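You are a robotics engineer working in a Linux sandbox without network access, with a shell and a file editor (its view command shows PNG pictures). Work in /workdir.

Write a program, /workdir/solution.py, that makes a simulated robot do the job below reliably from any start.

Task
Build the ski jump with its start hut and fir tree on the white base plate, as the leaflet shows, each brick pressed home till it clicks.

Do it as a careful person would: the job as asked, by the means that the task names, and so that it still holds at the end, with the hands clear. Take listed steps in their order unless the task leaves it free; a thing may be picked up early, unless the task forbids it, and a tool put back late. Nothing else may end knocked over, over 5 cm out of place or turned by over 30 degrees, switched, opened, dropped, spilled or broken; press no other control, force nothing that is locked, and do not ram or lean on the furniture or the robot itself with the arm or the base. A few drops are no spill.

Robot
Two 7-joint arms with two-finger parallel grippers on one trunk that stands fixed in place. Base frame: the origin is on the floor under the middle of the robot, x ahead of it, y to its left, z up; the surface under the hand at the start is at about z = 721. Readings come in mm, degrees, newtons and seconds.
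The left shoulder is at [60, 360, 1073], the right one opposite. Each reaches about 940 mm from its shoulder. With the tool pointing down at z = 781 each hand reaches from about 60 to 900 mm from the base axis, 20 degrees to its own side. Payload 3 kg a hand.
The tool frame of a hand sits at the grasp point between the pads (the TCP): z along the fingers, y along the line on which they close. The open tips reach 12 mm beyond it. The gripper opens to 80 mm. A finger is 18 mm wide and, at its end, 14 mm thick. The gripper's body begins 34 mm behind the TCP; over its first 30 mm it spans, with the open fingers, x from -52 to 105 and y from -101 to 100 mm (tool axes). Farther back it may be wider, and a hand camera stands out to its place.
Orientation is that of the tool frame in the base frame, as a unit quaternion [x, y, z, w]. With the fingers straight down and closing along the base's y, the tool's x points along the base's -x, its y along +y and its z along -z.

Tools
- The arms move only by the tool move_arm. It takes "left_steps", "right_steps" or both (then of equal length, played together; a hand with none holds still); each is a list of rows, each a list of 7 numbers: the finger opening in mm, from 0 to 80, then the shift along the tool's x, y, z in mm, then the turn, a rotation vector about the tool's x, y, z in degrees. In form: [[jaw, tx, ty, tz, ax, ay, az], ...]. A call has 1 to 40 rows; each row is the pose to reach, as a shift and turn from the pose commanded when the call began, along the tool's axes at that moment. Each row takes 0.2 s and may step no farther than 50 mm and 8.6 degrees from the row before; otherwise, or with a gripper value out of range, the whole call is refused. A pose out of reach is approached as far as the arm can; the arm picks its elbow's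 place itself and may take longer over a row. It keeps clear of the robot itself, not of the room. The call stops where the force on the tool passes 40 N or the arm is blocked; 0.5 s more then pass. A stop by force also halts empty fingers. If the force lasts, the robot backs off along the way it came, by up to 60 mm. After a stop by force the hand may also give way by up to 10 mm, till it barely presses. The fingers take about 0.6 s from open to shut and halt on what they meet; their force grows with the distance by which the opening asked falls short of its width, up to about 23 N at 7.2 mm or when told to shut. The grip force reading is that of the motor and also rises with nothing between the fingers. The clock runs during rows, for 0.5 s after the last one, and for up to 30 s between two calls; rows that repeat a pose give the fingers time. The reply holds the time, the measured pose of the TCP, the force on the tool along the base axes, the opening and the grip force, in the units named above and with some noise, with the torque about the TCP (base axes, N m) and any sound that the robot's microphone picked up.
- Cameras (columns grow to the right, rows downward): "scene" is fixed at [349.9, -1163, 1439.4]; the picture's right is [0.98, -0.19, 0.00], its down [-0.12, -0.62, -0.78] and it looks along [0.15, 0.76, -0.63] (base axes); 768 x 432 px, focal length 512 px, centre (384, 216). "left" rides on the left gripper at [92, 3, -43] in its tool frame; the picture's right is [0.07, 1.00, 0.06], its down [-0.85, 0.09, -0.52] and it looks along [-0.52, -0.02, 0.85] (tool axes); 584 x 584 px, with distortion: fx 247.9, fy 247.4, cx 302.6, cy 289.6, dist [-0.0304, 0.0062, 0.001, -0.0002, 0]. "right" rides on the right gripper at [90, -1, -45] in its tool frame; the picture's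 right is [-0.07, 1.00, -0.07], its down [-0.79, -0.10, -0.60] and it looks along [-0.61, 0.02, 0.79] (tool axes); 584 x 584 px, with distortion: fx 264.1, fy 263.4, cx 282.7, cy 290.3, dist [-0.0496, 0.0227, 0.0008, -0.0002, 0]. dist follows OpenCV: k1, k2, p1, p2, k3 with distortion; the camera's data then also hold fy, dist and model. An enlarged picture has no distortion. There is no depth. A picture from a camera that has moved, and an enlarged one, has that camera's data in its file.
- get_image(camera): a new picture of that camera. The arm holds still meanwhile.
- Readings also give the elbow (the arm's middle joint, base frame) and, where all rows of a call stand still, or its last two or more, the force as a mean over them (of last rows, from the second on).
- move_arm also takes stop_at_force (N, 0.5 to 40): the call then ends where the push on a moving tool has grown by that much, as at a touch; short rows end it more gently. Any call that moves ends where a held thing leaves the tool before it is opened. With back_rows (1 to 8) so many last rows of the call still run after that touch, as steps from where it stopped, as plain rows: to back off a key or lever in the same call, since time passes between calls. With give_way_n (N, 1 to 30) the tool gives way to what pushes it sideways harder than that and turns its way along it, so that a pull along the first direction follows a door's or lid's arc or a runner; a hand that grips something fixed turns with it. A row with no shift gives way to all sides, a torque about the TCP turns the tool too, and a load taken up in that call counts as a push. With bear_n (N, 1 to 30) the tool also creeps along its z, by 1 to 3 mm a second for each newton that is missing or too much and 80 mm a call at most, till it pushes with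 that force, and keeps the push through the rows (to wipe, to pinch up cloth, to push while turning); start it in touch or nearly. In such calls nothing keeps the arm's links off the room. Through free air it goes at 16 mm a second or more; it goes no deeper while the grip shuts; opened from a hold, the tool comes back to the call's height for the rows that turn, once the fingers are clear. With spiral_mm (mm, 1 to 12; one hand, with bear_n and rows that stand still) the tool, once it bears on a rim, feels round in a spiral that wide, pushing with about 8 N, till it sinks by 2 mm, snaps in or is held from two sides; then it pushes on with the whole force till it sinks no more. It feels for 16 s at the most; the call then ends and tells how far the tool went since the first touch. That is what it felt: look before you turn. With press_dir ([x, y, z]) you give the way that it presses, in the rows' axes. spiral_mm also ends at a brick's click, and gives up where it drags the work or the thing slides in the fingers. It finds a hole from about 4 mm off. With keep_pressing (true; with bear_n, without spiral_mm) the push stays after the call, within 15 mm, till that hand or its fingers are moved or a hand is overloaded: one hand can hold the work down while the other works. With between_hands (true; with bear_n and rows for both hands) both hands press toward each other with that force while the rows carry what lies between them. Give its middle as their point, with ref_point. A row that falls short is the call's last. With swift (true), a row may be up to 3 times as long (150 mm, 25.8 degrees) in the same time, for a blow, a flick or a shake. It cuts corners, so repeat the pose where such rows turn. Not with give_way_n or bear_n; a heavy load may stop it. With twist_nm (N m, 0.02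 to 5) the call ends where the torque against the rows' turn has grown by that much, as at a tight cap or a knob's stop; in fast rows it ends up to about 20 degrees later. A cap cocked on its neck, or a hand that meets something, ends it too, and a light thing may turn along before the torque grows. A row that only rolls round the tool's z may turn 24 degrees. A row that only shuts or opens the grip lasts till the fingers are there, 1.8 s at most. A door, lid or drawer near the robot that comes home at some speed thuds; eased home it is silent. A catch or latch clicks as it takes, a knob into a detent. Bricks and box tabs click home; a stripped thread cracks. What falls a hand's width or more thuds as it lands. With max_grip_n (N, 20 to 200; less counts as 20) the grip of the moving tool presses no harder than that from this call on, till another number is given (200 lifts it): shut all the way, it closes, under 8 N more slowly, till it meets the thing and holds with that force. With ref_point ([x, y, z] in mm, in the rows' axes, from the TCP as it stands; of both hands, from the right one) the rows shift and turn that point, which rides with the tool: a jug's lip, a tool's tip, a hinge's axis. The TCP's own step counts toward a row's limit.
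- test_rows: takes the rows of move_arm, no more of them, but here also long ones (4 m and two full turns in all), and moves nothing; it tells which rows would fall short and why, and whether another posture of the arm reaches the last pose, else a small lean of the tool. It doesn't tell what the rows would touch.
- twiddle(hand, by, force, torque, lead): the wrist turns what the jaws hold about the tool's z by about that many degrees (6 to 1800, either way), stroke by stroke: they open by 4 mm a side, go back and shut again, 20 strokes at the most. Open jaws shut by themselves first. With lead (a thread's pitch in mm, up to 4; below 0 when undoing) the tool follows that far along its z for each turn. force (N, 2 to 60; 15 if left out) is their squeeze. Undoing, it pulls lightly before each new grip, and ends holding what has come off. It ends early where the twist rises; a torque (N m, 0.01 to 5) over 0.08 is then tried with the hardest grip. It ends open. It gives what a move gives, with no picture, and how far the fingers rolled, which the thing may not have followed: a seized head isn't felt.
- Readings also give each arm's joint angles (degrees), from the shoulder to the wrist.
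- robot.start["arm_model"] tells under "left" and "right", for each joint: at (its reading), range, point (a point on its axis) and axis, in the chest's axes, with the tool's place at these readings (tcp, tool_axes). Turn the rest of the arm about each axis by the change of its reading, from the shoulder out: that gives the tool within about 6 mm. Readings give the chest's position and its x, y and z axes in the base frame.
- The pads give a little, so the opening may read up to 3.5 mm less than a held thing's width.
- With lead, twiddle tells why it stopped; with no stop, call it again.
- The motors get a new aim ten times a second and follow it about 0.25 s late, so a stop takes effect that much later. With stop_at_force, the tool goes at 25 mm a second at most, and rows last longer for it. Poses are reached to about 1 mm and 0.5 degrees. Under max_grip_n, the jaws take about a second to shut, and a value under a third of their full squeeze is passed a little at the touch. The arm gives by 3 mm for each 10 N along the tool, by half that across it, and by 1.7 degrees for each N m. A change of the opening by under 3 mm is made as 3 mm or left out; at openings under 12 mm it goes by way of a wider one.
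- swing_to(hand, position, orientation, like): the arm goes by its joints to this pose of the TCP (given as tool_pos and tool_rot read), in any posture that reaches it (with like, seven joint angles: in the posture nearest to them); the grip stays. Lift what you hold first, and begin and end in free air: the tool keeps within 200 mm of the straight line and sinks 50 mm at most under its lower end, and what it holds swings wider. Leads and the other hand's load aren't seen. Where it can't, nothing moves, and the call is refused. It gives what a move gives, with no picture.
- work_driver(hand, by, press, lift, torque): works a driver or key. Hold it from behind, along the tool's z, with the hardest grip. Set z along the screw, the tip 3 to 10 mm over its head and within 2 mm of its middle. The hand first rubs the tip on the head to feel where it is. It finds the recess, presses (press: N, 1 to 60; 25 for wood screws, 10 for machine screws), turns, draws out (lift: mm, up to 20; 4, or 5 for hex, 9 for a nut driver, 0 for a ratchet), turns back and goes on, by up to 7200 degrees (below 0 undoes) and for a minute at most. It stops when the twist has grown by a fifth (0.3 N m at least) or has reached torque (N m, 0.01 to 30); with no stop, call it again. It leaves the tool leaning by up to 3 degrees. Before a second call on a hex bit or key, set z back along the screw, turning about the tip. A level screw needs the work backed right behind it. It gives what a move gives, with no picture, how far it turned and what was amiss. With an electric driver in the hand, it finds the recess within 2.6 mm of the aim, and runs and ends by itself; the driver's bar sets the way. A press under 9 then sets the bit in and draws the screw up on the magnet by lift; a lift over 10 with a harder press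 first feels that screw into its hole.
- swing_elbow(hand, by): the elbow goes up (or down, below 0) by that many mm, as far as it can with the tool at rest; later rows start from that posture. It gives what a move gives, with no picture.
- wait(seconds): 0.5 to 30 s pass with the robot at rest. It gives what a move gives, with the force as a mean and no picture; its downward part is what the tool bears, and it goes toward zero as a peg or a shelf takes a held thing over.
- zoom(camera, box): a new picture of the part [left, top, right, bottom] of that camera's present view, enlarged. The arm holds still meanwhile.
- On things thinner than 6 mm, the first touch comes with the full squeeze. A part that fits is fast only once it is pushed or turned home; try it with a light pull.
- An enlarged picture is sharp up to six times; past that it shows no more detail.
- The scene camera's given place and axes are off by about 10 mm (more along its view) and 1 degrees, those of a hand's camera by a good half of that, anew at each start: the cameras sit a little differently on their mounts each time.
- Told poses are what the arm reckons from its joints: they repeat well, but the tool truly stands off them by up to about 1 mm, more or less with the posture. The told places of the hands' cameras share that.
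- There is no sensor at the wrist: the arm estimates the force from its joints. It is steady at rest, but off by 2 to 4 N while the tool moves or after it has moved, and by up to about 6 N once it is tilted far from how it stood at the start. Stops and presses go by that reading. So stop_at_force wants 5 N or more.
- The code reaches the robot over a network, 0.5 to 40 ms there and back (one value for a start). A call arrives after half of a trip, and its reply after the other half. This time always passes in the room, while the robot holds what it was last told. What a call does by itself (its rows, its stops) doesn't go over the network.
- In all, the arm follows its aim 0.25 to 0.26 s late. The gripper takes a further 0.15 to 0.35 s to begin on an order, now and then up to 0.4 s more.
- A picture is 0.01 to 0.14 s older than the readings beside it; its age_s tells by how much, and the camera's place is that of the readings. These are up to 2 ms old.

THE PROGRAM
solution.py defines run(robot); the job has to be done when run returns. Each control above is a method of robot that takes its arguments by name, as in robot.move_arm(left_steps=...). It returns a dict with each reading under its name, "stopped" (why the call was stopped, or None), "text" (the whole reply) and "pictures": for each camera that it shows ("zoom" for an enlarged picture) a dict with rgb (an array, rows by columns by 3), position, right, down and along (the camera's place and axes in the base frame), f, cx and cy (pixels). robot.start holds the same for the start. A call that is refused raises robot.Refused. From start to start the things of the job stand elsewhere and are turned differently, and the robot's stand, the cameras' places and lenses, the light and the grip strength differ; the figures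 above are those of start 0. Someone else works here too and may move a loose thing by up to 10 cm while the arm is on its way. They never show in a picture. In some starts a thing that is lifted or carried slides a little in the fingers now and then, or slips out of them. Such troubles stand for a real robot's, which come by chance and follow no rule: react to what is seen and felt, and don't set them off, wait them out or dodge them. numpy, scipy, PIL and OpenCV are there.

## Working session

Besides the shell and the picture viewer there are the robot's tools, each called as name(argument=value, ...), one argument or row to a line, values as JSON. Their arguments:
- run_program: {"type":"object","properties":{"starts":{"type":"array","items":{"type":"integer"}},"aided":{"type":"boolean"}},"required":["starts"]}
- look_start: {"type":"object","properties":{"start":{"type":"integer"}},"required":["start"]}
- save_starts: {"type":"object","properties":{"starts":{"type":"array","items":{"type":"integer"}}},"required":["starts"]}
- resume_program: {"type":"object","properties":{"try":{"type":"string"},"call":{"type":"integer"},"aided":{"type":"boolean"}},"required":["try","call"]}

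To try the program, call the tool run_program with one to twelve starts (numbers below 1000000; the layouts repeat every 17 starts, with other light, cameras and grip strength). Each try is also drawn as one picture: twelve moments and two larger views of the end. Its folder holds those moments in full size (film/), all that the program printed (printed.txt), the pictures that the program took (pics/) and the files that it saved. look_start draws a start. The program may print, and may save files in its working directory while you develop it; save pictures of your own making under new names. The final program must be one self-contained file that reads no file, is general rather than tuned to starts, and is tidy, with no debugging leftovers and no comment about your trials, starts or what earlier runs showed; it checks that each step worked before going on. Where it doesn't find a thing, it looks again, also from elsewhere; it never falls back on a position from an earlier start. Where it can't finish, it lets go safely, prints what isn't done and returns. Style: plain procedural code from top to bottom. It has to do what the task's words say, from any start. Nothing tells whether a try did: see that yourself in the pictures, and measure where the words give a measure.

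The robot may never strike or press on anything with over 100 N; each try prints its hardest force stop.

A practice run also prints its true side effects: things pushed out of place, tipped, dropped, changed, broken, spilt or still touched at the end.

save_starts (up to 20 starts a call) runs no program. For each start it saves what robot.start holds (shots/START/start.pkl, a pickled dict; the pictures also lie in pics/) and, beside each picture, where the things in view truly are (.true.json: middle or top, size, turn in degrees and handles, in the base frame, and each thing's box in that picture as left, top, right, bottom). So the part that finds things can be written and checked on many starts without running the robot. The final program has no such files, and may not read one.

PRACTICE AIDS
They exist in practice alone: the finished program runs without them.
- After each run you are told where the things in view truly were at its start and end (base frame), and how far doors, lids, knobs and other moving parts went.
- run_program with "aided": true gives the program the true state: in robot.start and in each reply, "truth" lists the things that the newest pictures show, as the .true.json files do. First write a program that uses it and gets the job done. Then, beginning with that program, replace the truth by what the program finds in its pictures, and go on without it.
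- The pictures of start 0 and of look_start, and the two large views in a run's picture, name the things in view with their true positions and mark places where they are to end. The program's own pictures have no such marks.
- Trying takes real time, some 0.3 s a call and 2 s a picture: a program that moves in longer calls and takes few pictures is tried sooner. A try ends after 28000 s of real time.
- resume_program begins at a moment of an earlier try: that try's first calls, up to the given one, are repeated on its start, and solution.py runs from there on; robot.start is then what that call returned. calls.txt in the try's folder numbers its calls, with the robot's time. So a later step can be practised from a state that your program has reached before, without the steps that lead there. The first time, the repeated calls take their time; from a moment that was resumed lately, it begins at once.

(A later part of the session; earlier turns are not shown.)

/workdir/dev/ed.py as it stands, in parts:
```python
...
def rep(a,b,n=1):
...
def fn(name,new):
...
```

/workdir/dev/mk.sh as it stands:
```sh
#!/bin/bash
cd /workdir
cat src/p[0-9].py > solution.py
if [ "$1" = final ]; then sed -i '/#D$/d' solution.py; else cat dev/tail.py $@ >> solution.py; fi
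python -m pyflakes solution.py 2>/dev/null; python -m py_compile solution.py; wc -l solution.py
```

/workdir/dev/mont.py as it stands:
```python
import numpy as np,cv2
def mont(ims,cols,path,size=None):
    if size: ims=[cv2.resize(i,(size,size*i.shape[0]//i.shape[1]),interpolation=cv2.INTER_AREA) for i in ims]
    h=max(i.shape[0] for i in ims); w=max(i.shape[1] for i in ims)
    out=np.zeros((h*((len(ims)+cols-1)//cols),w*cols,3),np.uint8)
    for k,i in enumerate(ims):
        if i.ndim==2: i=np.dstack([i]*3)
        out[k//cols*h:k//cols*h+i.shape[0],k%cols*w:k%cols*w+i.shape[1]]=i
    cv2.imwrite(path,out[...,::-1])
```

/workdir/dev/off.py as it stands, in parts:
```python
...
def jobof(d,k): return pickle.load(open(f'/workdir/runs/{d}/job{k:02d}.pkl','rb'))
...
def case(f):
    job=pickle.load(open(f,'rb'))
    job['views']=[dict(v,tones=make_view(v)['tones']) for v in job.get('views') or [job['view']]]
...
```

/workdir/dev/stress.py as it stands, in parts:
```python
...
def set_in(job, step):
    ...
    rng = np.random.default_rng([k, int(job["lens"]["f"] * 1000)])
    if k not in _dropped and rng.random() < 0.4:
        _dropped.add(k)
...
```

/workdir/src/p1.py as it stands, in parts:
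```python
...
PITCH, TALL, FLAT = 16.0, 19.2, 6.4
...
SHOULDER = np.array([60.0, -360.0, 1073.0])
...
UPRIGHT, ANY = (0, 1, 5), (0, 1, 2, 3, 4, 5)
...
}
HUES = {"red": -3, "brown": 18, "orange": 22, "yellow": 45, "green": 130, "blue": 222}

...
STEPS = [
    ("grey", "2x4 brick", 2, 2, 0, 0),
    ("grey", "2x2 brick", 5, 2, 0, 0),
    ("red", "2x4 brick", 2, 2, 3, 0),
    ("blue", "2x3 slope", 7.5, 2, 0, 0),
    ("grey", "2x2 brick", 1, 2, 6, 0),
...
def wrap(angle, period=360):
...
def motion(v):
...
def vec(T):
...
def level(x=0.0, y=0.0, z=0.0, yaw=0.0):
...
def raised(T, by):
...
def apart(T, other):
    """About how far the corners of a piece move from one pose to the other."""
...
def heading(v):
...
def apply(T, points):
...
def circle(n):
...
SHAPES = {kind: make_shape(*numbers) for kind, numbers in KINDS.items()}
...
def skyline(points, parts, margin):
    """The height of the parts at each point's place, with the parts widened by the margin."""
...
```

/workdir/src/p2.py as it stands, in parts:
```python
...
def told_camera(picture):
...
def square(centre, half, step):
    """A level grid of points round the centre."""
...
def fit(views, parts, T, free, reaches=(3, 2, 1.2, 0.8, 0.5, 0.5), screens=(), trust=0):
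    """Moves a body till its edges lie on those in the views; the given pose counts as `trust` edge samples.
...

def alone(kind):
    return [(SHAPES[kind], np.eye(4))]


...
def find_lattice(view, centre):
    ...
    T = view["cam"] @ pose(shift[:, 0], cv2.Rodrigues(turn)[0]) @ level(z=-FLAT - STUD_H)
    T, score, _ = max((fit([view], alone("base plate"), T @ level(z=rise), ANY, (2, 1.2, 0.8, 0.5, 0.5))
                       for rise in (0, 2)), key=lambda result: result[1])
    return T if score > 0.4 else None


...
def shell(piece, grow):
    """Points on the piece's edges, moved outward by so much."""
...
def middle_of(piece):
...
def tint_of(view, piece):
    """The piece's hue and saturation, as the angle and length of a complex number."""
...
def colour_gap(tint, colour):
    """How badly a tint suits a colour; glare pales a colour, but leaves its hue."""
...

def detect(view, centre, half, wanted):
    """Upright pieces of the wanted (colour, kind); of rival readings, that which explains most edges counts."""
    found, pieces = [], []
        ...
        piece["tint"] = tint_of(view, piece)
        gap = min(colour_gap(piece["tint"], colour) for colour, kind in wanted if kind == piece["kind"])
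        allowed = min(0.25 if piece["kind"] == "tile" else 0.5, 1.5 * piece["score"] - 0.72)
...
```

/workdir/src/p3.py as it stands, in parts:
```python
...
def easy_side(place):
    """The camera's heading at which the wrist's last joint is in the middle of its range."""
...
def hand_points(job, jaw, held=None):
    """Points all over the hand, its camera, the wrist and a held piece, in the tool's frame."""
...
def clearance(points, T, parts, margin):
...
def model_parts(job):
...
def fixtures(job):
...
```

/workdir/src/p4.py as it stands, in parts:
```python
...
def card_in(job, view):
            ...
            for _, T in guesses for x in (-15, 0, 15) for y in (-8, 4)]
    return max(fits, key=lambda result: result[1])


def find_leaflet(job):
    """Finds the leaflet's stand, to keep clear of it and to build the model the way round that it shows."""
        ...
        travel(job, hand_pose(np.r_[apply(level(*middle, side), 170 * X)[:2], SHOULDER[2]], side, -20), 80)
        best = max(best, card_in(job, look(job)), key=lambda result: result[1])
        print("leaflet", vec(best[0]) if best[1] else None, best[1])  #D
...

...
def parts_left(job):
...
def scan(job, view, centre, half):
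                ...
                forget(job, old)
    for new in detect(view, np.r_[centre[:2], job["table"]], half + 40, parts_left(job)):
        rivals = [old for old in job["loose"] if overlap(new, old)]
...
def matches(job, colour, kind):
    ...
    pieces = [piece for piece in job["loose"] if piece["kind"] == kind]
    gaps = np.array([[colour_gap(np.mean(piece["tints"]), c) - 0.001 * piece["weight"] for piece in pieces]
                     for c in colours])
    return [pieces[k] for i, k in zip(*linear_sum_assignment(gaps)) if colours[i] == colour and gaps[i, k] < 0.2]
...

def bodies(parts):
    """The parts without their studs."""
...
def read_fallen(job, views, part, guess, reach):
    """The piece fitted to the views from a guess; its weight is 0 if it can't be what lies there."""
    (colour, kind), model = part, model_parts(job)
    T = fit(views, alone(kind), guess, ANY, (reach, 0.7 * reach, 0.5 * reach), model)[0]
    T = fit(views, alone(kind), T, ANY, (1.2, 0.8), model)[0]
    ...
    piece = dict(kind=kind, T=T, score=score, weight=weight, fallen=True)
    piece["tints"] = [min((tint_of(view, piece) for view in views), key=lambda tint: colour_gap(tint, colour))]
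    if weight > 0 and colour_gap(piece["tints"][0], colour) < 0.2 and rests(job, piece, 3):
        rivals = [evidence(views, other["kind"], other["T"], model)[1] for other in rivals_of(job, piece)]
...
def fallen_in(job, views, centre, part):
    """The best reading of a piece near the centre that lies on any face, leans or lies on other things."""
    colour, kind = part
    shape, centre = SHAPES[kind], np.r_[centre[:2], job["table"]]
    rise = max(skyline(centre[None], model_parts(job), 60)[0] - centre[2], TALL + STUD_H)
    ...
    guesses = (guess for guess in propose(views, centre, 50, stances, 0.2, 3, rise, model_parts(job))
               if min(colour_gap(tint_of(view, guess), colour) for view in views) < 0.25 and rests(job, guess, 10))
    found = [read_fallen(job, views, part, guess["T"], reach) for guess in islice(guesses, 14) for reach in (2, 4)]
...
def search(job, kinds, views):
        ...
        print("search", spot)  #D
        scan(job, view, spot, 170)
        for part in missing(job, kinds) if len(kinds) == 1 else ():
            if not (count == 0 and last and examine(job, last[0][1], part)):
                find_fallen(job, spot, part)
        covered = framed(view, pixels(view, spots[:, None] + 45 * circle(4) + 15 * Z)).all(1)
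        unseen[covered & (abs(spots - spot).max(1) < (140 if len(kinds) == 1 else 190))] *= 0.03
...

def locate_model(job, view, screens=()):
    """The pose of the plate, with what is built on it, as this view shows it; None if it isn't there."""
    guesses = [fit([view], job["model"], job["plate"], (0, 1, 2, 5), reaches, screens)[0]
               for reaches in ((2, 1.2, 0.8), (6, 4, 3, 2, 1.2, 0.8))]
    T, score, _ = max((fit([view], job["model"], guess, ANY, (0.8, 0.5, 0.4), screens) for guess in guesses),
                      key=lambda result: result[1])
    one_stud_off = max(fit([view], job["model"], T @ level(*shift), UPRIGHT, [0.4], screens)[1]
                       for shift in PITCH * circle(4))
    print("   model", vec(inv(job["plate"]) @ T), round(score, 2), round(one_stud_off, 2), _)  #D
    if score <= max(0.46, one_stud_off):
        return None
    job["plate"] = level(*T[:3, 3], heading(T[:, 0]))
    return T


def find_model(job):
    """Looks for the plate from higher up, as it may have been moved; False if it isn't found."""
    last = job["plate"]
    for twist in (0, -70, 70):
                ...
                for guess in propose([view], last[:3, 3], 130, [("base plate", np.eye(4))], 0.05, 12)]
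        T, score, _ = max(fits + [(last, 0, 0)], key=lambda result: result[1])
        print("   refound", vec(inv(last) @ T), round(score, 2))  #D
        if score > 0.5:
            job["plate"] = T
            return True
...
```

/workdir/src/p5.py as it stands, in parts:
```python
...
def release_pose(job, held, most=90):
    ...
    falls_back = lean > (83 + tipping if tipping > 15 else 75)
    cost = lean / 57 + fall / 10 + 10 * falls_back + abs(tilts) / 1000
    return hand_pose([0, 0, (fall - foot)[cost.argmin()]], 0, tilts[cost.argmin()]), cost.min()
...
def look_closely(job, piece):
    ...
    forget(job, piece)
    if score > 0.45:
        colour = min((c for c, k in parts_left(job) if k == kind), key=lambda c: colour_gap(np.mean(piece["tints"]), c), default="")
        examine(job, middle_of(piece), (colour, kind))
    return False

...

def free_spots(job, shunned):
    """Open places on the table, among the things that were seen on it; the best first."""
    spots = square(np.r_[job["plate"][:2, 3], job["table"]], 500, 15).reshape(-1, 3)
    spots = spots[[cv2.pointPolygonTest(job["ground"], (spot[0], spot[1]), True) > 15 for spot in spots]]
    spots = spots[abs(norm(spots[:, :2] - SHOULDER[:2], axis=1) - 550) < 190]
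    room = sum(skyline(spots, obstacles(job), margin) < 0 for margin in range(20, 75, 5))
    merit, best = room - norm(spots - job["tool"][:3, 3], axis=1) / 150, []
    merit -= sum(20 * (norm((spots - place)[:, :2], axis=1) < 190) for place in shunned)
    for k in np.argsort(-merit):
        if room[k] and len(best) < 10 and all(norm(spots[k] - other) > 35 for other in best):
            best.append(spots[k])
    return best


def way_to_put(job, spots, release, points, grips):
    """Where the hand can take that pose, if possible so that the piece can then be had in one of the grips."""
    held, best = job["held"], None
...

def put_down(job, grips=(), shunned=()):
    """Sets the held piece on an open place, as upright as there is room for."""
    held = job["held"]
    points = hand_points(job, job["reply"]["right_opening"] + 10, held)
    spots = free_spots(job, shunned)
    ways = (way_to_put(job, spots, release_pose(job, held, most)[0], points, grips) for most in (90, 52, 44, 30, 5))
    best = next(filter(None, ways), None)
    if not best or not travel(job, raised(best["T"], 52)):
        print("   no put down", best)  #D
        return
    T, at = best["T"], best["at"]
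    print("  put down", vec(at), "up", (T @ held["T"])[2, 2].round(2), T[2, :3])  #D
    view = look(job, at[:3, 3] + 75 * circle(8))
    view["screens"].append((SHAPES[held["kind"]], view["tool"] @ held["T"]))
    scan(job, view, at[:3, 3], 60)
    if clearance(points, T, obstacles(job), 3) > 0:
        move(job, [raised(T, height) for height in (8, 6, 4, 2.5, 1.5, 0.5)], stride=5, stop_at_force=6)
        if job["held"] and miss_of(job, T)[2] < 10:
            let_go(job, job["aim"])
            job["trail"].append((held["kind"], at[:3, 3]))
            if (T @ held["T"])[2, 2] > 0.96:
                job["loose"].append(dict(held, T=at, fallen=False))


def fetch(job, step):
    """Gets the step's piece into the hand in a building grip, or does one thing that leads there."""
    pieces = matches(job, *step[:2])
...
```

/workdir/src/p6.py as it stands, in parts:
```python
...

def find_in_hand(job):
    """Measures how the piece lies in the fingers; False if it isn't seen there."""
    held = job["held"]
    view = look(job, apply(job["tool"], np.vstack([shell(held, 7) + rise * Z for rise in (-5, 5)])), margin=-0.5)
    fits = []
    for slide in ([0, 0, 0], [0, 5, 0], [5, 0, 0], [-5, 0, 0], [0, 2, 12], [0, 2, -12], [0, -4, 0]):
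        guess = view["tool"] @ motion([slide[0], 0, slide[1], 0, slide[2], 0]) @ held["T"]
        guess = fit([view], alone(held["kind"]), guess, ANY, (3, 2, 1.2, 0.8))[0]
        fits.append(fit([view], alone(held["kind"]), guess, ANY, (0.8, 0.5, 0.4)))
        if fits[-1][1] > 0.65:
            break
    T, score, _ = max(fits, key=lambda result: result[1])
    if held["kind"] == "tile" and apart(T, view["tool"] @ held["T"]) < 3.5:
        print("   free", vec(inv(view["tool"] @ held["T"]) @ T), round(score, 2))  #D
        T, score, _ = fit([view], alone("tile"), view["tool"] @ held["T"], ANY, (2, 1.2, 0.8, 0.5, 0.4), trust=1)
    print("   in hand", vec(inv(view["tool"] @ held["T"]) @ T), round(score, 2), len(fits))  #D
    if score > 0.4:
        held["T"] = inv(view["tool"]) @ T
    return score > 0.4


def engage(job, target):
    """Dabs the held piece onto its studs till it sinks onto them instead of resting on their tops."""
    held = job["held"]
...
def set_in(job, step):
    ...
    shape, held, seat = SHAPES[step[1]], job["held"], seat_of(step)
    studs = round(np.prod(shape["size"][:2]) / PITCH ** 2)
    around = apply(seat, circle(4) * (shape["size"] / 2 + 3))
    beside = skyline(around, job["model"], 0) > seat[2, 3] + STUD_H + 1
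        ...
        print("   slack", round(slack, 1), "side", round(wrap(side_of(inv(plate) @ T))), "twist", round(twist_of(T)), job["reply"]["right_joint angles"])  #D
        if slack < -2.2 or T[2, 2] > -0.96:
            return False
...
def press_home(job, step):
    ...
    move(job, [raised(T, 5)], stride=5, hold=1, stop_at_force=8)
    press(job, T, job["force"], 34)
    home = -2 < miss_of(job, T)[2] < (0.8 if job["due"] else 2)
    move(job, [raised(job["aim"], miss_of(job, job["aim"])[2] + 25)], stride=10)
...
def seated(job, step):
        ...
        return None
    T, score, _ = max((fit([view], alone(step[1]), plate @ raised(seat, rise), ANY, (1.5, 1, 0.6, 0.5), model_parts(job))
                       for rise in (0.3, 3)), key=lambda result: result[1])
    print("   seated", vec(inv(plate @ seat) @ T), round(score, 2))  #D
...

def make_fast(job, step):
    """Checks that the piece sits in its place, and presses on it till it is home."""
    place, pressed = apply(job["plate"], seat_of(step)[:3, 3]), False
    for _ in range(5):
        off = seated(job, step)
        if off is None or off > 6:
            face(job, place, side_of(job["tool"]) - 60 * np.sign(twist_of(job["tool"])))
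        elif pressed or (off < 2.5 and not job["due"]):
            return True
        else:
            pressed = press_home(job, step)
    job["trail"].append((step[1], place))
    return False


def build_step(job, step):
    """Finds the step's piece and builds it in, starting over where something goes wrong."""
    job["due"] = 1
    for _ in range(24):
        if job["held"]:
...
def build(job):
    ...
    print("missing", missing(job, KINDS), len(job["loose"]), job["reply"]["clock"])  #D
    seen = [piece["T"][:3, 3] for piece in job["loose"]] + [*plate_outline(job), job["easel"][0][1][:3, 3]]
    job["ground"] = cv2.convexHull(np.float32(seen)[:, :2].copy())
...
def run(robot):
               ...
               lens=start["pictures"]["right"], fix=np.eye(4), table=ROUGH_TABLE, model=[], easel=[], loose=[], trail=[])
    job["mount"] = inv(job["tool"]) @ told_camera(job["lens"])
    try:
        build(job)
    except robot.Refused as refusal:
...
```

View /tmp/m.png

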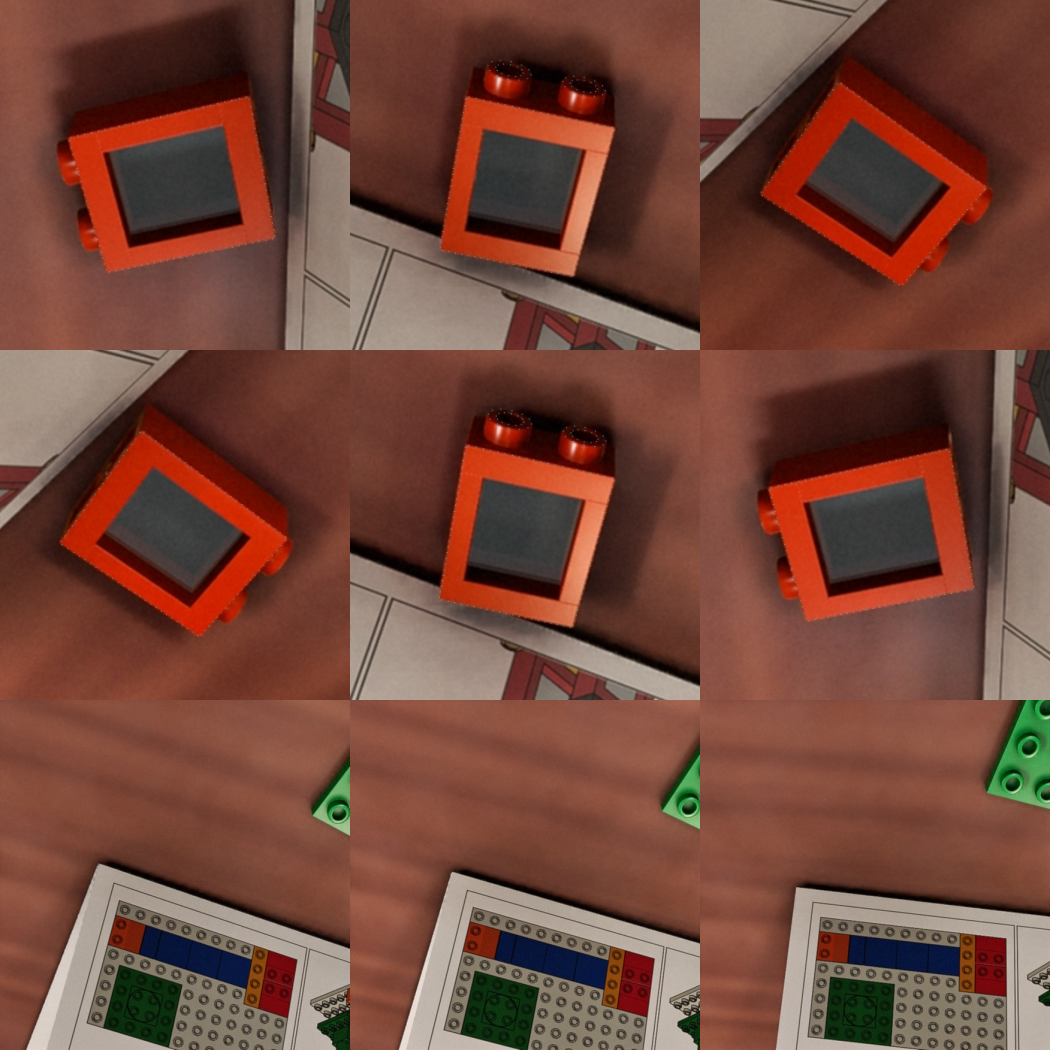

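```bash
cd /workdir && cat > /tmp/a.py <<'E'
exec(open('/workdir/dev/off.py').read())
job=case(f'runs/025_start12/job11_1138.pkl')
p=fallen_in(job,job['views'],job['place'],job['part'])
q=read_fallen(job,job['views'],job['part'],p['T']@motion([0,0,38.4,180,0,0]),2)
for x in (p,q): print([(round(np.angle(t,1)),round(abs(t),2),round(colour_gap(t,'red'),2)) for t in [tint_of(v,x) for v in job['views']]],rests(job,x,3),len(rivals_of(job,x)))
import collections
for d in sorted(glob.glob('runs/02[125]_start*')):
    try: j=jobof(d[5:],0)
    except: continue
    o=[]
    for c,k in sorted(set(s[:2] for s in STEPS)):
        if c in('red','orange','brown'): o+=[f"{c[0]}{k[:1]}{round(np.angle(np.mean(p['tints']),1))}/{abs(np.mean(p['tints'])):.1f}" for p in matches(j,c,k)]
    print(d[5:],*o)
E
python /tmp/a.py | sed 's/np.float64//g; s/\([0-9]\.[0-9][0-9]\)[0-9]*/\1/g'
```

```text
[(10, np.float32(0.87), (0.2)), (13, np.float32(0.94), (0.25)), (11, np.float32(0.98), (0.23))] True 0
[(13, np.float32(0.9), (0.24)), (13, np.float32(0.95), (0.25)), (15, np.float32(0.98), (0.3))] True 0
021_start0 b210/0.6 o217/0.7 r2-12/0.8 r2-11/0.9 r2-12/0.8 rw-6/0.4 rw-9/0.8
021_start2 b224/0.7 o225/1.0 r25/1.0 r28/1.0 r27/0.9 rw-1/0.9 rw-4/0.9
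021_start5 b227/0.4 o230/0.9 r210/0.9 r28/1.0 r211/1.0 rw0/0.8 rw0/1.0
021_start6 b230/0.7 o233/0.9 r29/1.0 r212/0.9 r213/1.0 rw5/0.9 rw6/0.8
022_start10 b28/0.6 o211/0.8 r2-12/0.9 r2-9/1.0 r2-12/0.8 rw1/1.0 rw3/0.8
022_start11 b223/0.7 o228/0.8 r2-1/0.8 r2-1/0.8 r2-1/0.8 rw-7/0.9 rw-8/0.8
022_start12 b221/0.5 o226/0.9 r25/0.7 r24/0.9 r23/0.8 rw8/0.9 rw11/0.8
022_start13 b215/0.6 o221/0.8 r2-5/0.9 r2-5/0.8 r21/0.5 rw2/0.9 rw2/0.8
022_start14 b210/0.5 o215/0.8 r2-8/0.9 r2-8/0.9 r2-8/0.8 rw1/0.9 rw2/0.9
022_start7 b215/0.6 o219/0.8 r2-8/0.9 r2-9/0.8 r2-8/0.7 rw1/0.7 rw1/0.8
025_start12 b221/0.6 o226/0.9 r23/0.7 r24/0.9 r23/0.8 rw7/0.8 rw11/0.7
025_start15 b227/0.6 o228/0.9 r29/0.8 r27/1.0 r28/0.9 rw-7/0.8 rw-7/0.9
025_start16 b214/0.5 o219/0.9 r2-2/0.9 r2-5/0.8 r2-9/0.5 rw-3/0.7 rw-3/0.9
025_start17 b212/0.4 o220/0.8 r2-7/0.9 r2-8/0.7 r2-8/0.8 rw5/0.9 rw9/0.8
025_start20 b220/0.6 o223/0.8 r20/0.9 r20/0.8 r20/0.8 rw-2/0.9 rw1/0.7
025_start21 b214/0.5 o216/0.8 r2-4/0.9 r2-7/0.8 r2-7/0.8 rw6/0.8 rw5/1.0
```

```bash
cd /workdir && cat > /tmp/a.py <<'E'
exec(open('/workdir/dev/off.py').read())
A=[]
for d in sorted(glob.glob('runs/02[125]_start*')+glob.glob('runs/018*')):
    try: j=jobof(d[5:],0)
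    except: continue
    o=[]
    for c in HUES:
        t=[t for c2,k in set(s[:2] for s in STEPS) if c2==c and k!='window' for p in matches(j,c,k) for t in p['tints']]
        o.append(wrap(np.angle(np.sum(t),1)-HUES[c]))
    A.append(o); print(d[5:],np.round(o), [np.round(np.angle(p['tints'],1)).astype(int).tolist() for p in j['loose'] if p['kind']=='2x2 slope'],[round(abs(np.mean(p['tints'])),2).item() for p in matches(j,'grey','2x2 brick')])
print(list(HUES),np.min(A,0),np.max(A,0))
E
python /tmp/a.py | sed 's/\([0-9]\.[0-9][0-9]\)[0-9]*/\1/g'
```

```text
018_start0 [ -7.  -5.  -6.  -8. -17.  -5.] [[-11, -11], [16, 16, 15], [-8, -9, -10]] [0.05, 0.07]
018_start1 [-2.  3. -1.  4. -2. -5.] [[-4, -6, -6, -6, -6], [-7, -6, -7, -7], [20, 19, 21, 22]] [0.05, 0.05]
018_start4 [6. 4. 1. 0. 4. 1.] [[2], [26, 20], [3, 3]] [0.01, 0.05]
021_start0 [ -9.  -8.  -5. -10. -18.  -4.] [[-11, -12], [16, 16, 18], [-11, -12, -12]] [0.05, 0.07]
021_start2 [ 9.  6.  3. -0.  5.  4.] [[4, 5], [8], [25]] [0.03, 0.02]
021_start5 [13.  9.  8. -0.  9.  5.] [[31, 29, 29], [8], [10]] [0.07, 0.07]
021_start6 [14. 12. 11. -4.  3.  1.] [[11, 11, 13], [9, 10], [32, 34]] [0.10, 0.10]
022_start10 [ -8. -10. -11. -11. -15.  -2.] [[-9], [-12], [11]] [0.07, 0.07]
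022_start11 [ 2.  5.  6. 10. -1. -7.] [[-1, -1], [32, 25], [-1, -1]] [0.09, 0.07]
022_start12 [ 7.  3.  4. -2.  3.  1.] [[4, 4], [26, 25], [6, 5]] [0.02, 0.02]
022_start13 [-1. -3. -1.  4. -5.  1.] [[-5, -5], [-4, -5], [21]] [0.05, 0.07]
022_start14 [ -5.  -8.  -7. -13.  -7.   1.] [[14, 15], [-8], [-8, -7]] [0.05, 0.07]
022_start7 [-5. -3. -3.  2. -2. -3.] [[18, 20, 16, 21], [-8, -7, -8, -8], [-9, -9, -9]] [0.09, 0.09]
025_start12 [ 7.  3.  4. -3.  4.  1.] [[5, 4], [26, 26], [4, 2]] [0.02, 0.02]
025_start15 [11.  9.  6. -1.  2. -2.] [[27, 27, 31], [9, 8], [8, 6]] [0.07, 0.11]
025_start16 [-1. -4. -3. -3. -2.  0.] [[-2, -2], [-6, -4], [19]] [0.07, 0.10]
025_start17 [ -5.  -6.  -2.  -3. -10.  -4.] [[-7, -7, -7], [20, 20], [-8, -9]] [0.02, 0.03]
025_start20 [ 3.  2.  1.  2.  0. -0.] [[1, 0, 1], [23, 24], [0]] [0.01, 0.01]
025_start21 [ -3.  -4.  -6.  -7. -12.  -2.] [[-6, -3, -6, -1], [-7, -7, -8], [15, 17, 19, 11]] [0.05, 0.07]
['red', 'brown', 'orange', 'yellow', 'green', 'blue'] [ -8.63  -9.72 -11.21 -12.62 -17.7   -6.57] [13.96 12.45 10.94 10.15  8.91  4.59]
```

```bash
cd /workdir && cat dev/h2.py dev/h1.py; (time python dev/h2.py 025_start21 025_start20 022_start10 021_start6 025_start12) 2>&1 | tail -20
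```

```text
exec(open('/workdir/dev/off.py').read())
from multiprocessing import Pool
cv2.setNumThreads(1)
def one(d):
    j=jobof(d,0); z=step_zoom(d)[0]
    spots=[np.array(re.findall(r'-?[\d.]+',l),float) for l in open(f'/workdir/runs/{d}/printed.txt').read().split('STEP')[0].split('\n') if l.startswith('search')]
    out=[];miss=0;false=0;t0=time.time()
    for k,sp in enumerate(spots):
        v=zview(d,z-len(spots)+k+1,j,82); v['screens']+=fixtures(j)
        r=detect(v,sp,210,[s[:2] for s in STEPS])
        r=[p for p in r if skyline(shell(p,-4),fixtures(j),0).max()<0]
        for p in r:
            ok=[q for q in j['loose'] if q['kind']==p['kind'] and norm((q['T']-p['T'])[:3,3])<5]
            if ok: out.append(p['score'])
            else: false+=1
    return f"{d} views {len(spots)} found {len(out)} false {false} mean {np.mean(out):.3f} low {np.sort(out)[:3]} {(time.time()-t0)/len(spots):.1f}s"
if __name__=='__main__':
    with Pool(2) as P:
        for s in P.imap(one,sys.argv[1:]): print(s)
exec(open('/workdir/dev/off.py').read())
from multiprocessing import Pool
cv2.setNumThreads(1)
NAME={"2x4 brick":"two-by-four building brick","2x2 brick":"two-by-two building brick"}
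def truths(j):
    col,kind=j['part']; sz=sorted(SHAPES[kind]['size'][:2]); out=[]
    for v in j['views']:
        for t in v['truth'] or []:
            if col in t['name'] and 'size' in t and norm(np.sort(t['size'][:2])-sz)<4 and ('slop' in t['name'])==('slope' in kind) and ('round' in t['name'])==('round' in kind) and t not in out: out.append(t)
    return out
def one(f):
    j=case(f)
    if len(j['views'])<3 or 'wide' in j: return
    for p in j['loose']: p.setdefault('fallen',False)
    place=middle_of(j['hint']) if 'hint' in j else j['place']
    t0=time.time(); r=[p for p in [fallen_in(j,j['views'],place,j['part'])] if p['weight']]; dt=time.time()-t0
    ts=[t for t in truths(j) if norm((t.get('centre',t.get('top'))-place)[:2])<55 and depth_in(np.array([t.get('centre',t.get('top'))]),model_parts(j))[0]<0]
    s=f"{f[14:-4]} {' '.join(j['part'])} T{[t.get('tilt',0) for t in ts]} {dt:.0f}s"
    last=None
    for p in r:
        if last is None or (norm(middle_of(p)-middle_of(last))>3 or p['T'][:3,2]@last['T'][:3,2]<.9):
            e=min([norm((t.get('centre',t.get('top'))-middle_of(p))) for t in ts]+[99])
            s+=f" | e{e:.0f} t{np.degrees(np.arccos(p['T'][2,2])):.0f} s{p['score']:.2f} w{p['weight']:.0f}"
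            if last is not None: break
            last=p
    return s
if __name__=='__main__':
    fs=sorted(sum([glob.glob(f'/workdir/runs/{a}/job*_*.pkl') for a in sys.argv[1:]],[]))
    with Pool(2) as P:
        for s in P.imap(one,fs):
            if s: print(s,flush=True)
025_start21 views 24 found 61 false 4 mean 0.713 low [0.53 0.53 0.56] 1.3s
025_start20 views 8 found 39 false 0 mean 0.777 low [0.68 0.68 0.69] 1.4s
022_start10 views 8 found 34 false 0 mean 0.739 low [0.59 0.63 0.64] 1.3s
021_start6 views 13 found 40 false 1 mean 0.865 low [0.69 0.74 0.78] 1.3s
025_start12 views 11 found 38 false 1 mean 0.855 low [0.74 0.75 0.75] 1.2s

real	0m45.948s
user	1m17.047s
sys	0m4.178s
```

```bash
cd /workdir && cat > /tmp/e.py <<'E'
exec(open('/workdir/dev/ed.py').read())
rep('"red": -3, "brown": 18, "orange": 22, "yellow": 45, "green": 130, "blue": 222','"red": 0, "brown": 19, "orange": 22, "yellow": 44, "green": 126, "blue": 221')
fn('colour_gap','''def colour_gap(tint, hue):
    """How badly a tint suits a hue, or grey and black for None; glare pales a colour, but leaves its hue."""
    if hue is None:
        return abs(tint)
    along = tint * np.exp(-1j * np.radians(hue))
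    return np.hypot(max(0, 0.4 - along.real), 0.7 * along.imag)
''')
rep('''def detect(view, centre, half, wanted):
    """Upright pieces of the wanted (colour, kind)''','''def detect(view, centre, half, wanted):
    """Upright pieces of the wanted (hue, kind)''')
rep('''colour_gap(piece["tint"], colour) for colour, kind in wanted''','''colour_gap(piece["tint"], hue) for hue, kind in wanted''')
rep('''    for new in detect(view, np.r_[centre[:2], job["table"]], half + 40, parts_left(job)):''','''    wanted = [(job["hues"][part], part[1]) for part in parts_left(job)]
    for new in detect(view, np.r_[centre[:2], job["table"]], half + 40, wanted):''')
rep('''colour_gap(np.mean(piece["tints"]), c) - 0.001 * piece["weight"] for piece in pieces]
                     for c in colours])''','''colour_gap(np.mean(piece["tints"]), job["hues"][c, kind]) - 0.001 * piece["weight"]
                      for piece in pieces] for c in colours])''')
rep('''def bodies(parts):''','''def learn_hues(job):
    """Notes the hues that the pieces have in this light."""
    for part, hue in job["hues"].items():
        tints = [tint for piece in matches(job, *part) for tint in piece["tints"]]
        if hue is not None and not missing(job, [part[1]]):
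            job["hues"][part] = np.angle(np.sum(tints), deg=True)


def bodies(parts):''')
rep('''    (colour, kind), model = part, model_parts(job)
''','''    hue, kind, model = job["hues"][part], part[1], model_parts(job)
''')
rep('''key=lambda tint: colour_gap(tint, colour))]
    if weight > 0 and colour_gap(piece["tints"][0], colour) < 0.2''','''key=lambda tint: colour_gap(tint, hue))]
    if weight > 0 and colour_gap(piece["tints"][0], hue) < 0.2''')
rep('''    colour, kind = part
    shape, centre''','''    hue, kind = job["hues"][part], part[1]
    shape, centre''')
rep('colour_gap(tint_of(view, guess), colour)','colour_gap(tint_of(view, guess), hue)')
rep('''    if score > 0.45:
        colour = min((c for c, k in parts_left(job) if k == kind), key=lambda c: colour_gap(np.mean(piece["tints"]), c), default="")
        examine(job, middle_of(piece), (colour, kind))
''','''    if score > 0.45:
        gaps = {part: colour_gap(np.mean(piece["tints"]), hue) for part, hue in job["hues"].items() if part[1] == kind}
        examine(job, middle_of(piece), min(gaps, key=gaps.get))
''')
rep('''    seen = [piece["T"][:3, 3] for piece in job["loose"]] + [''','''    learn_hues(job)
    seen = [piece["T"][:3, 3] for piece in job["loose"]] + [''')
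rep('''    job["mount"] = inv(job["tool"]) @ told_camera(job["lens"])
''','''    job["mount"] = inv(job["tool"]) @ told_camera(job["lens"])
    job["hues"] = {step[:2]: HUES.get(step[0]) for step in STEPS}
''')
# model
fn('locate_model','''def locate_model(job, view, screens=()):
    """The pose of the plate, with what is built on it, as this view shows it; None if it isn't there."""
    fits = []
    for shift, reach in [(0 * X, 2), (0 * X, 6), *((shift, 3) for shift in 5 * circle(6))]:
        reaches = [step for step in (6, 4, 3, 2, 1.2, 0.8) if step <= reach]
        guess = fit([view], job["model"], job["plate"] @ level(*shift), (0, 1, 2, 5), reaches, screens)[0]
        fits.append(fit([view], job["model"], guess, ANY, (0.8, 0.5, 0.4), screens))
        T, score, _ = best_of(fits)
        if len(fits) > 1 and score > 0.6:
            break
    one_stud_off = best_of(fit([view], job["model"], T @ level(*shift), UPRIGHT, [0.4], screens)
                           for shift in PITCH * circle(4))[1]
    print("   model", vec(inv(job["plate"]) @ T), round(score, 2), round(one_stud_off, 2), _)  #D
    if score <= max(0.42, one_stud_off):
        return None
    job["plate"] = level(*T[:3, 3], heading(T[:, 0]))
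    return T
''')
rep('''def alone(kind):''','''def best_of(fits):
    return max(fits, key=lambda result: result[1])


def alone(kind):''')
rep('''max((fit([view], alone("base plate"), T @ level(z=rise), ANY, (2, 1.2, 0.8, 0.5, 0.5))
                       for rise in (0, 2)), key=lambda result: result[1])''','''best_of(fit([view], alone("base plate"), T @ level(z=rise), ANY, (2, 1.2, 0.8, 0.5, 0.5))
                          for rise in (0, 2))''')
rep('max(fits, key=lambda result: result[1])\n\n\ndef find_leaflet','best_of(fits)\n\n\ndef find_leaflet')
rep('max(best, card_in(job, look(job)), key=lambda result: result[1])','best_of([best, card_in(job, look(job))])')
rep('max(fits + [(last, 0, 0)], key=lambda result: result[1])','best_of(fits + [(last, 0, 0)])')
rep('''        if score > 0.5:
            job["plate"] = T''','''        if score > 0.45:
            job["plate"] = T''')
rep('''max((fit([view], alone(step[1]), plate @ raised(seat, rise), ANY, (1.5, 1, 0.6, 0.5), model_parts(job))
                       for rise in (0.3, 3)), key=lambda result: result[1])''','''best_of(fit([view], alone(step[1]), plate @ raised(seat, rise), ANY, (1.5, 1, 0.6, 0.5), model_parts(job))
                          for rise in (0.3, 3))''')
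# in hand
fn('find_in_hand','')
rep('''def free_spots(job, shunned):''','''def find_in_hand(job):
    """Measures how the piece lies in the fingers; False if it isn't seen there."""
    held, fits = job["held"], []
    view = look(job, apply(job["tool"], np.vstack([shell(held, 7) + rise * Z for rise in (-5, 5)])), margin=-0.5)
    last, parts = view["tool"] @ held["T"], alone(held["kind"])
    guesses = [raised(last, -slide) for slide in (0, 5, 10, 15, 20, -4)]
    guesses += [view["tool"] @ motion([x, 0, z, 0, turn, 0]) @ held["T"]
                for x, z, turn in ((5, 0, 0), (-5, 0, 0), (0, 7, 0), (0, 2, 12), (0, 2, -12))]
    for guess in guesses:
        fits.append(fit([view], parts, fit([view], parts, guess, ANY, (3, 2, 1.2, 0.8))[0], ANY, (0.8, 0.5, 0.4)))
        if fits[-1][1] > 0.65:
            break
    T, score, _ = best_of(fits)
    if held["kind"] == "tile" and apart(T, last) < 3.5:
        print("   free", vec(inv(last) @ T), round(score, 2))  #D
        T, score, _ = fit([view], parts, last, ANY, (2, 1.2, 0.8, 0.5, 0.4), trust=1)
    print("   in hand", vec(inv(last) @ T), round(score, 2), len(fits))  #D
    if score > 0.4:
        held["T"] = inv(view["tool"]) @ T
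    return score > 0.4


def free_spots(job, shunned):''')
fn('free_spots','''def free_spots(job, shunned):
    """Open places on the table, among the things that were seen on it; the best first."""
    spots = square(np.r_[job["plate"][:2, 3], job["table"]], 500, 15).reshape(-1, 3)
    spots = spots[abs(norm(spots[:, :2] - SHOULDER[:2], axis=1) - 550) < 190]
    inside = np.array([cv2.pointPolygonTest(job["ground"], (spot[0], spot[1]), True) for spot in spots])
    spots, inside = spots[inside > 15], inside[inside > 15]
    room = sum(skyline(spots, obstacles(job), margin) < 0 for margin in range(20, 75, 5))
    merit, best = room + np.minimum(inside, 50) / 50 - norm(spots - job["tool"][:3, 3], axis=1) / 150, []
    if job["held"]["fallen"]:
        merit += sum(skyline(spots, fixtures(job), margin) < 0 for margin in range(60, 180, 15))
    merit -= sum(30 * (norm((spots - place)[:, :2], axis=1) < 190) for place in shunned)
    for k in np.argsort(-merit):
        if room[k] and len(best) < 10 and all(norm(spots[k] - other) > 35 for other in best):
            best.append(spots[k])
    return best
''')
fn('put_down','''def put_down(job, grips=(), shunned=()):
    """Sets the held piece on an open place, as upright as there is room for."""
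    held = job["held"]
    for _ in range(3):
        points, planned = hand_points(job, job["reply"]["right_opening"] + 10, held), held["T"]
        spots = free_spots(job, shunned)
        ways = (way_to_put(job, spots, release_pose(job, held, most)[0], points, grips) for most in (90, 52, 44, 30, 5))
        best = next(filter(None, ways), None)
        if not best or not travel(job, raised(best["T"], 52)):
            print("   no put down", bool(best))  #D
            return
        T, at = best["T"], best["at"]
        print("  put down", vec(at), "up", (T @ held["T"])[2, 2].round(2), T[2, :3])  #D
        find_in_hand(job)
        view = look(job, at[:3, 3] + 75 * circle(8))
        view["screens"].append((SHAPES[held["kind"]], view["tool"] @ held["T"]))
        scan(job, view, at[:3, 3], 60)
        if apart(planned, held["T"]) < 5 and clearance(points, T, obstacles(job), 3) > 0:
            move(job, [raised(T, height) for height in (8, 6, 4, 2.5, 1.5, 0.5)], stride=5, stop_at_force=6)
            if job["held"]:
                let_go(job, job["aim"])
                job["trail"].append((held["kind"], at[:3, 3]))
                if (T @ held["T"])[2, 2] > 0.96:
                    job["loose"].append(dict(held, T=at, fallen=False))
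            return
''')
rep('''    cost = lean / 57 + fall / 10 + 10 * falls_back''','''    cost = lean / 57 + (lean > 0.6 * tipping) / 2 + fall / 10 + 10 * falls_back''')
rep('''        if slack < -2.2 or T[2, 2] > -0.96:''','''        if slack < -2.2 or T[2, 2] > -0.96 or apart(gripped, held["T"]) > 12:''')
rep('''    studs = round(np.prod(shape["size"][:2]) / PITCH ** 2)
''','''    studs, gripped = round(np.prod(shape["size"][:2]) / PITCH ** 2), held["T"]
''')
rep('''    press(job, T, job["force"], 34)
''','''    press(job, T, job["force"], 14 if step[1] == "window" else 34)
''')
fn('make_fast','''def make_fast(job, step):
    """Checks that the piece sits in its place, and presses on it till it is home."""
    pressed = False
    for twist in (70, -70, 0, 110, -110):
        off = seated(job, step)
        if off is None or off > 6:
            find_model(job)
            place = apply(job["plate"], seat_of(step)[:3, 3])
            face(job, place, easy_side(place) + twist)
        elif pressed or (off < 2.5 and not job["due"]):
            return True
        else:
            pressed = press_home(job, step)
            if job["due"] and step[1] == "window":
                # The windows stand on the deck's overhang, and can lever it off its studs.
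                press_home(job, next(other for other in STEPS if other[0] == "yellow"))
    job["trail"].append((step[1], apply(job["plate"], seat_of(step)[:3, 3])))
    return not job["due"]
''')
E
python /tmp/e.py; sed -i 's/\[s\[:2\] for s in STEPS\]/[(HUES.get(s[0]),s[1]) for s in STEPS]/' dev/h2.py; sed -i "s/^    job=pickle.load(open(f,'rb'))/    job=pickle.load(open(f,'rb')); job.setdefault('hues',{s[:2]:HUES.get(s[0]) for s in STEPS})/" dev/off.py; dev/mk.sh; python dev/h2.py 025_start21 025_start20 022_start10 021_start6 025_start12; dev/lg 025_start21 | awk '/^STEP/{exit} 1' | grep -E 'new|gone|search' | tr '\n' ';' | cut -c1-2500
```

```text
1482 solution.py
025_start21 views 24 found 62 false 5 mean 0.715 low [0.53 0.53 0.56] 1.2s
025_start20 views 8 found 39 false 0 mean 0.777 low [0.68 0.68 0.69] 1.4s
022_start10 views 8 found 34 false 0 mean 0.739 low [0.59 0.63 0.64] 1.3s
021_start6 views 13 found 40 false 1 mean 0.865 low [0.69 0.74 0.78] 1.3s
025_start12 views 11 found 38 false 1 mean 0.855 low [0.74 0.75 0.75] 1.3s
search [667 -316.96 721.09]; new 2x2 brick [525 -374 44] 0.82 120 0.58 []; new 2x2 brick [512 -231 43] 0.77 10 0.08 [];search [447 -276.96 721.09]; new 2x2 slope [445 -325 124] 0.75 -6 0.9 []; new 2x2 slope [387 -271 -34] 0.74 -7 0.83 []; new window [454 -159 112] 0.66 7 0.58 []; new tile [455 -209 94] 0.77 -126 0.41 [];search [507 -96.96 721.09]; new 2x3 slope [473 -8 117] 0.81 -142 0.83 []; new 2x2 slope [366 -43 128] 0.69 15 0.83 []; new 2x2 slope [503 -115 60] 0.55 14 0.58 [];search [267 -76.96 721.09]; new 3x4 plate [299 -151 135] 0.81 39 0.74 [];search [447 -496.96 721.09]; new 2x3 slope [552 -527 110] 0.65 -142 0.75 [];search [667 -556.96 721.09]; new 2x4 brick [636 -599 138] 0.76 -8 0.86 []; new 2x4 plate [782 -451 105] 0.61 22 0.13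 []; new 2x3 slope [679 -671 -22] 0.75 -143 0.76 []; new 2x2 brick [740 -619 59] 0.66 14 0.06 []; new window [660 -565 133] 0.78 6 0.96 [];search [687 -776.96 721.09]; new 2x4 brick [772 -736 126] 0.65 0 0.04 [];search [887 -476.96 721.09];search [447 123.04 721.09];search [867 -716.96 721.09];search [347 -336.96 721.09];search [467 -736.96 721.09];search [627 -56.96 721.09]; new 2x2 brick [503 -114 60] 0.66 14 0.46 ['2x2 slope'];search [747 -296.96 721.09];search [747 -896.96 721.09];search [267 63.04 721.09];search [647 -536.96 721.09]; new 2x2 brick [796 -560 38] 0.55 121 0.53 [];search [347 -496.96 721.09];search [267 -176.96 721.09];search [907 -536.96 721.09]; gone 2x2 brick [796 -559.72]; new 4x4 plate [818 -573 38] 0.53 120 0.45 [];search [687 103.04 721.09];search [587 -776.96 721.09];search [567 -156.96 721.09];search [427 163.04 721.09];
```

```bash
cd /workdir && cat > /tmp/e.py <<'E'
exec(open('/workdir/dev/ed.py').read())
rep('''        scan(job, view, spot, 170)
''','''        scan(job, view, spot, 170)
        for at in spot + 90 * circle(4):
            if missing(job, kinds) and (count > 9 or len(kinds) == 1):
                scan(job, look(job, at + 110 * circle(8)), at, 100)
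''')
E
python /tmp/e.py; sed -i 's/rng.random() < 0.4/rng.random() < 0.3/' dev/stress.py; dev/mk.sh dev/stress.py
```

```text
1507 solution.py
```

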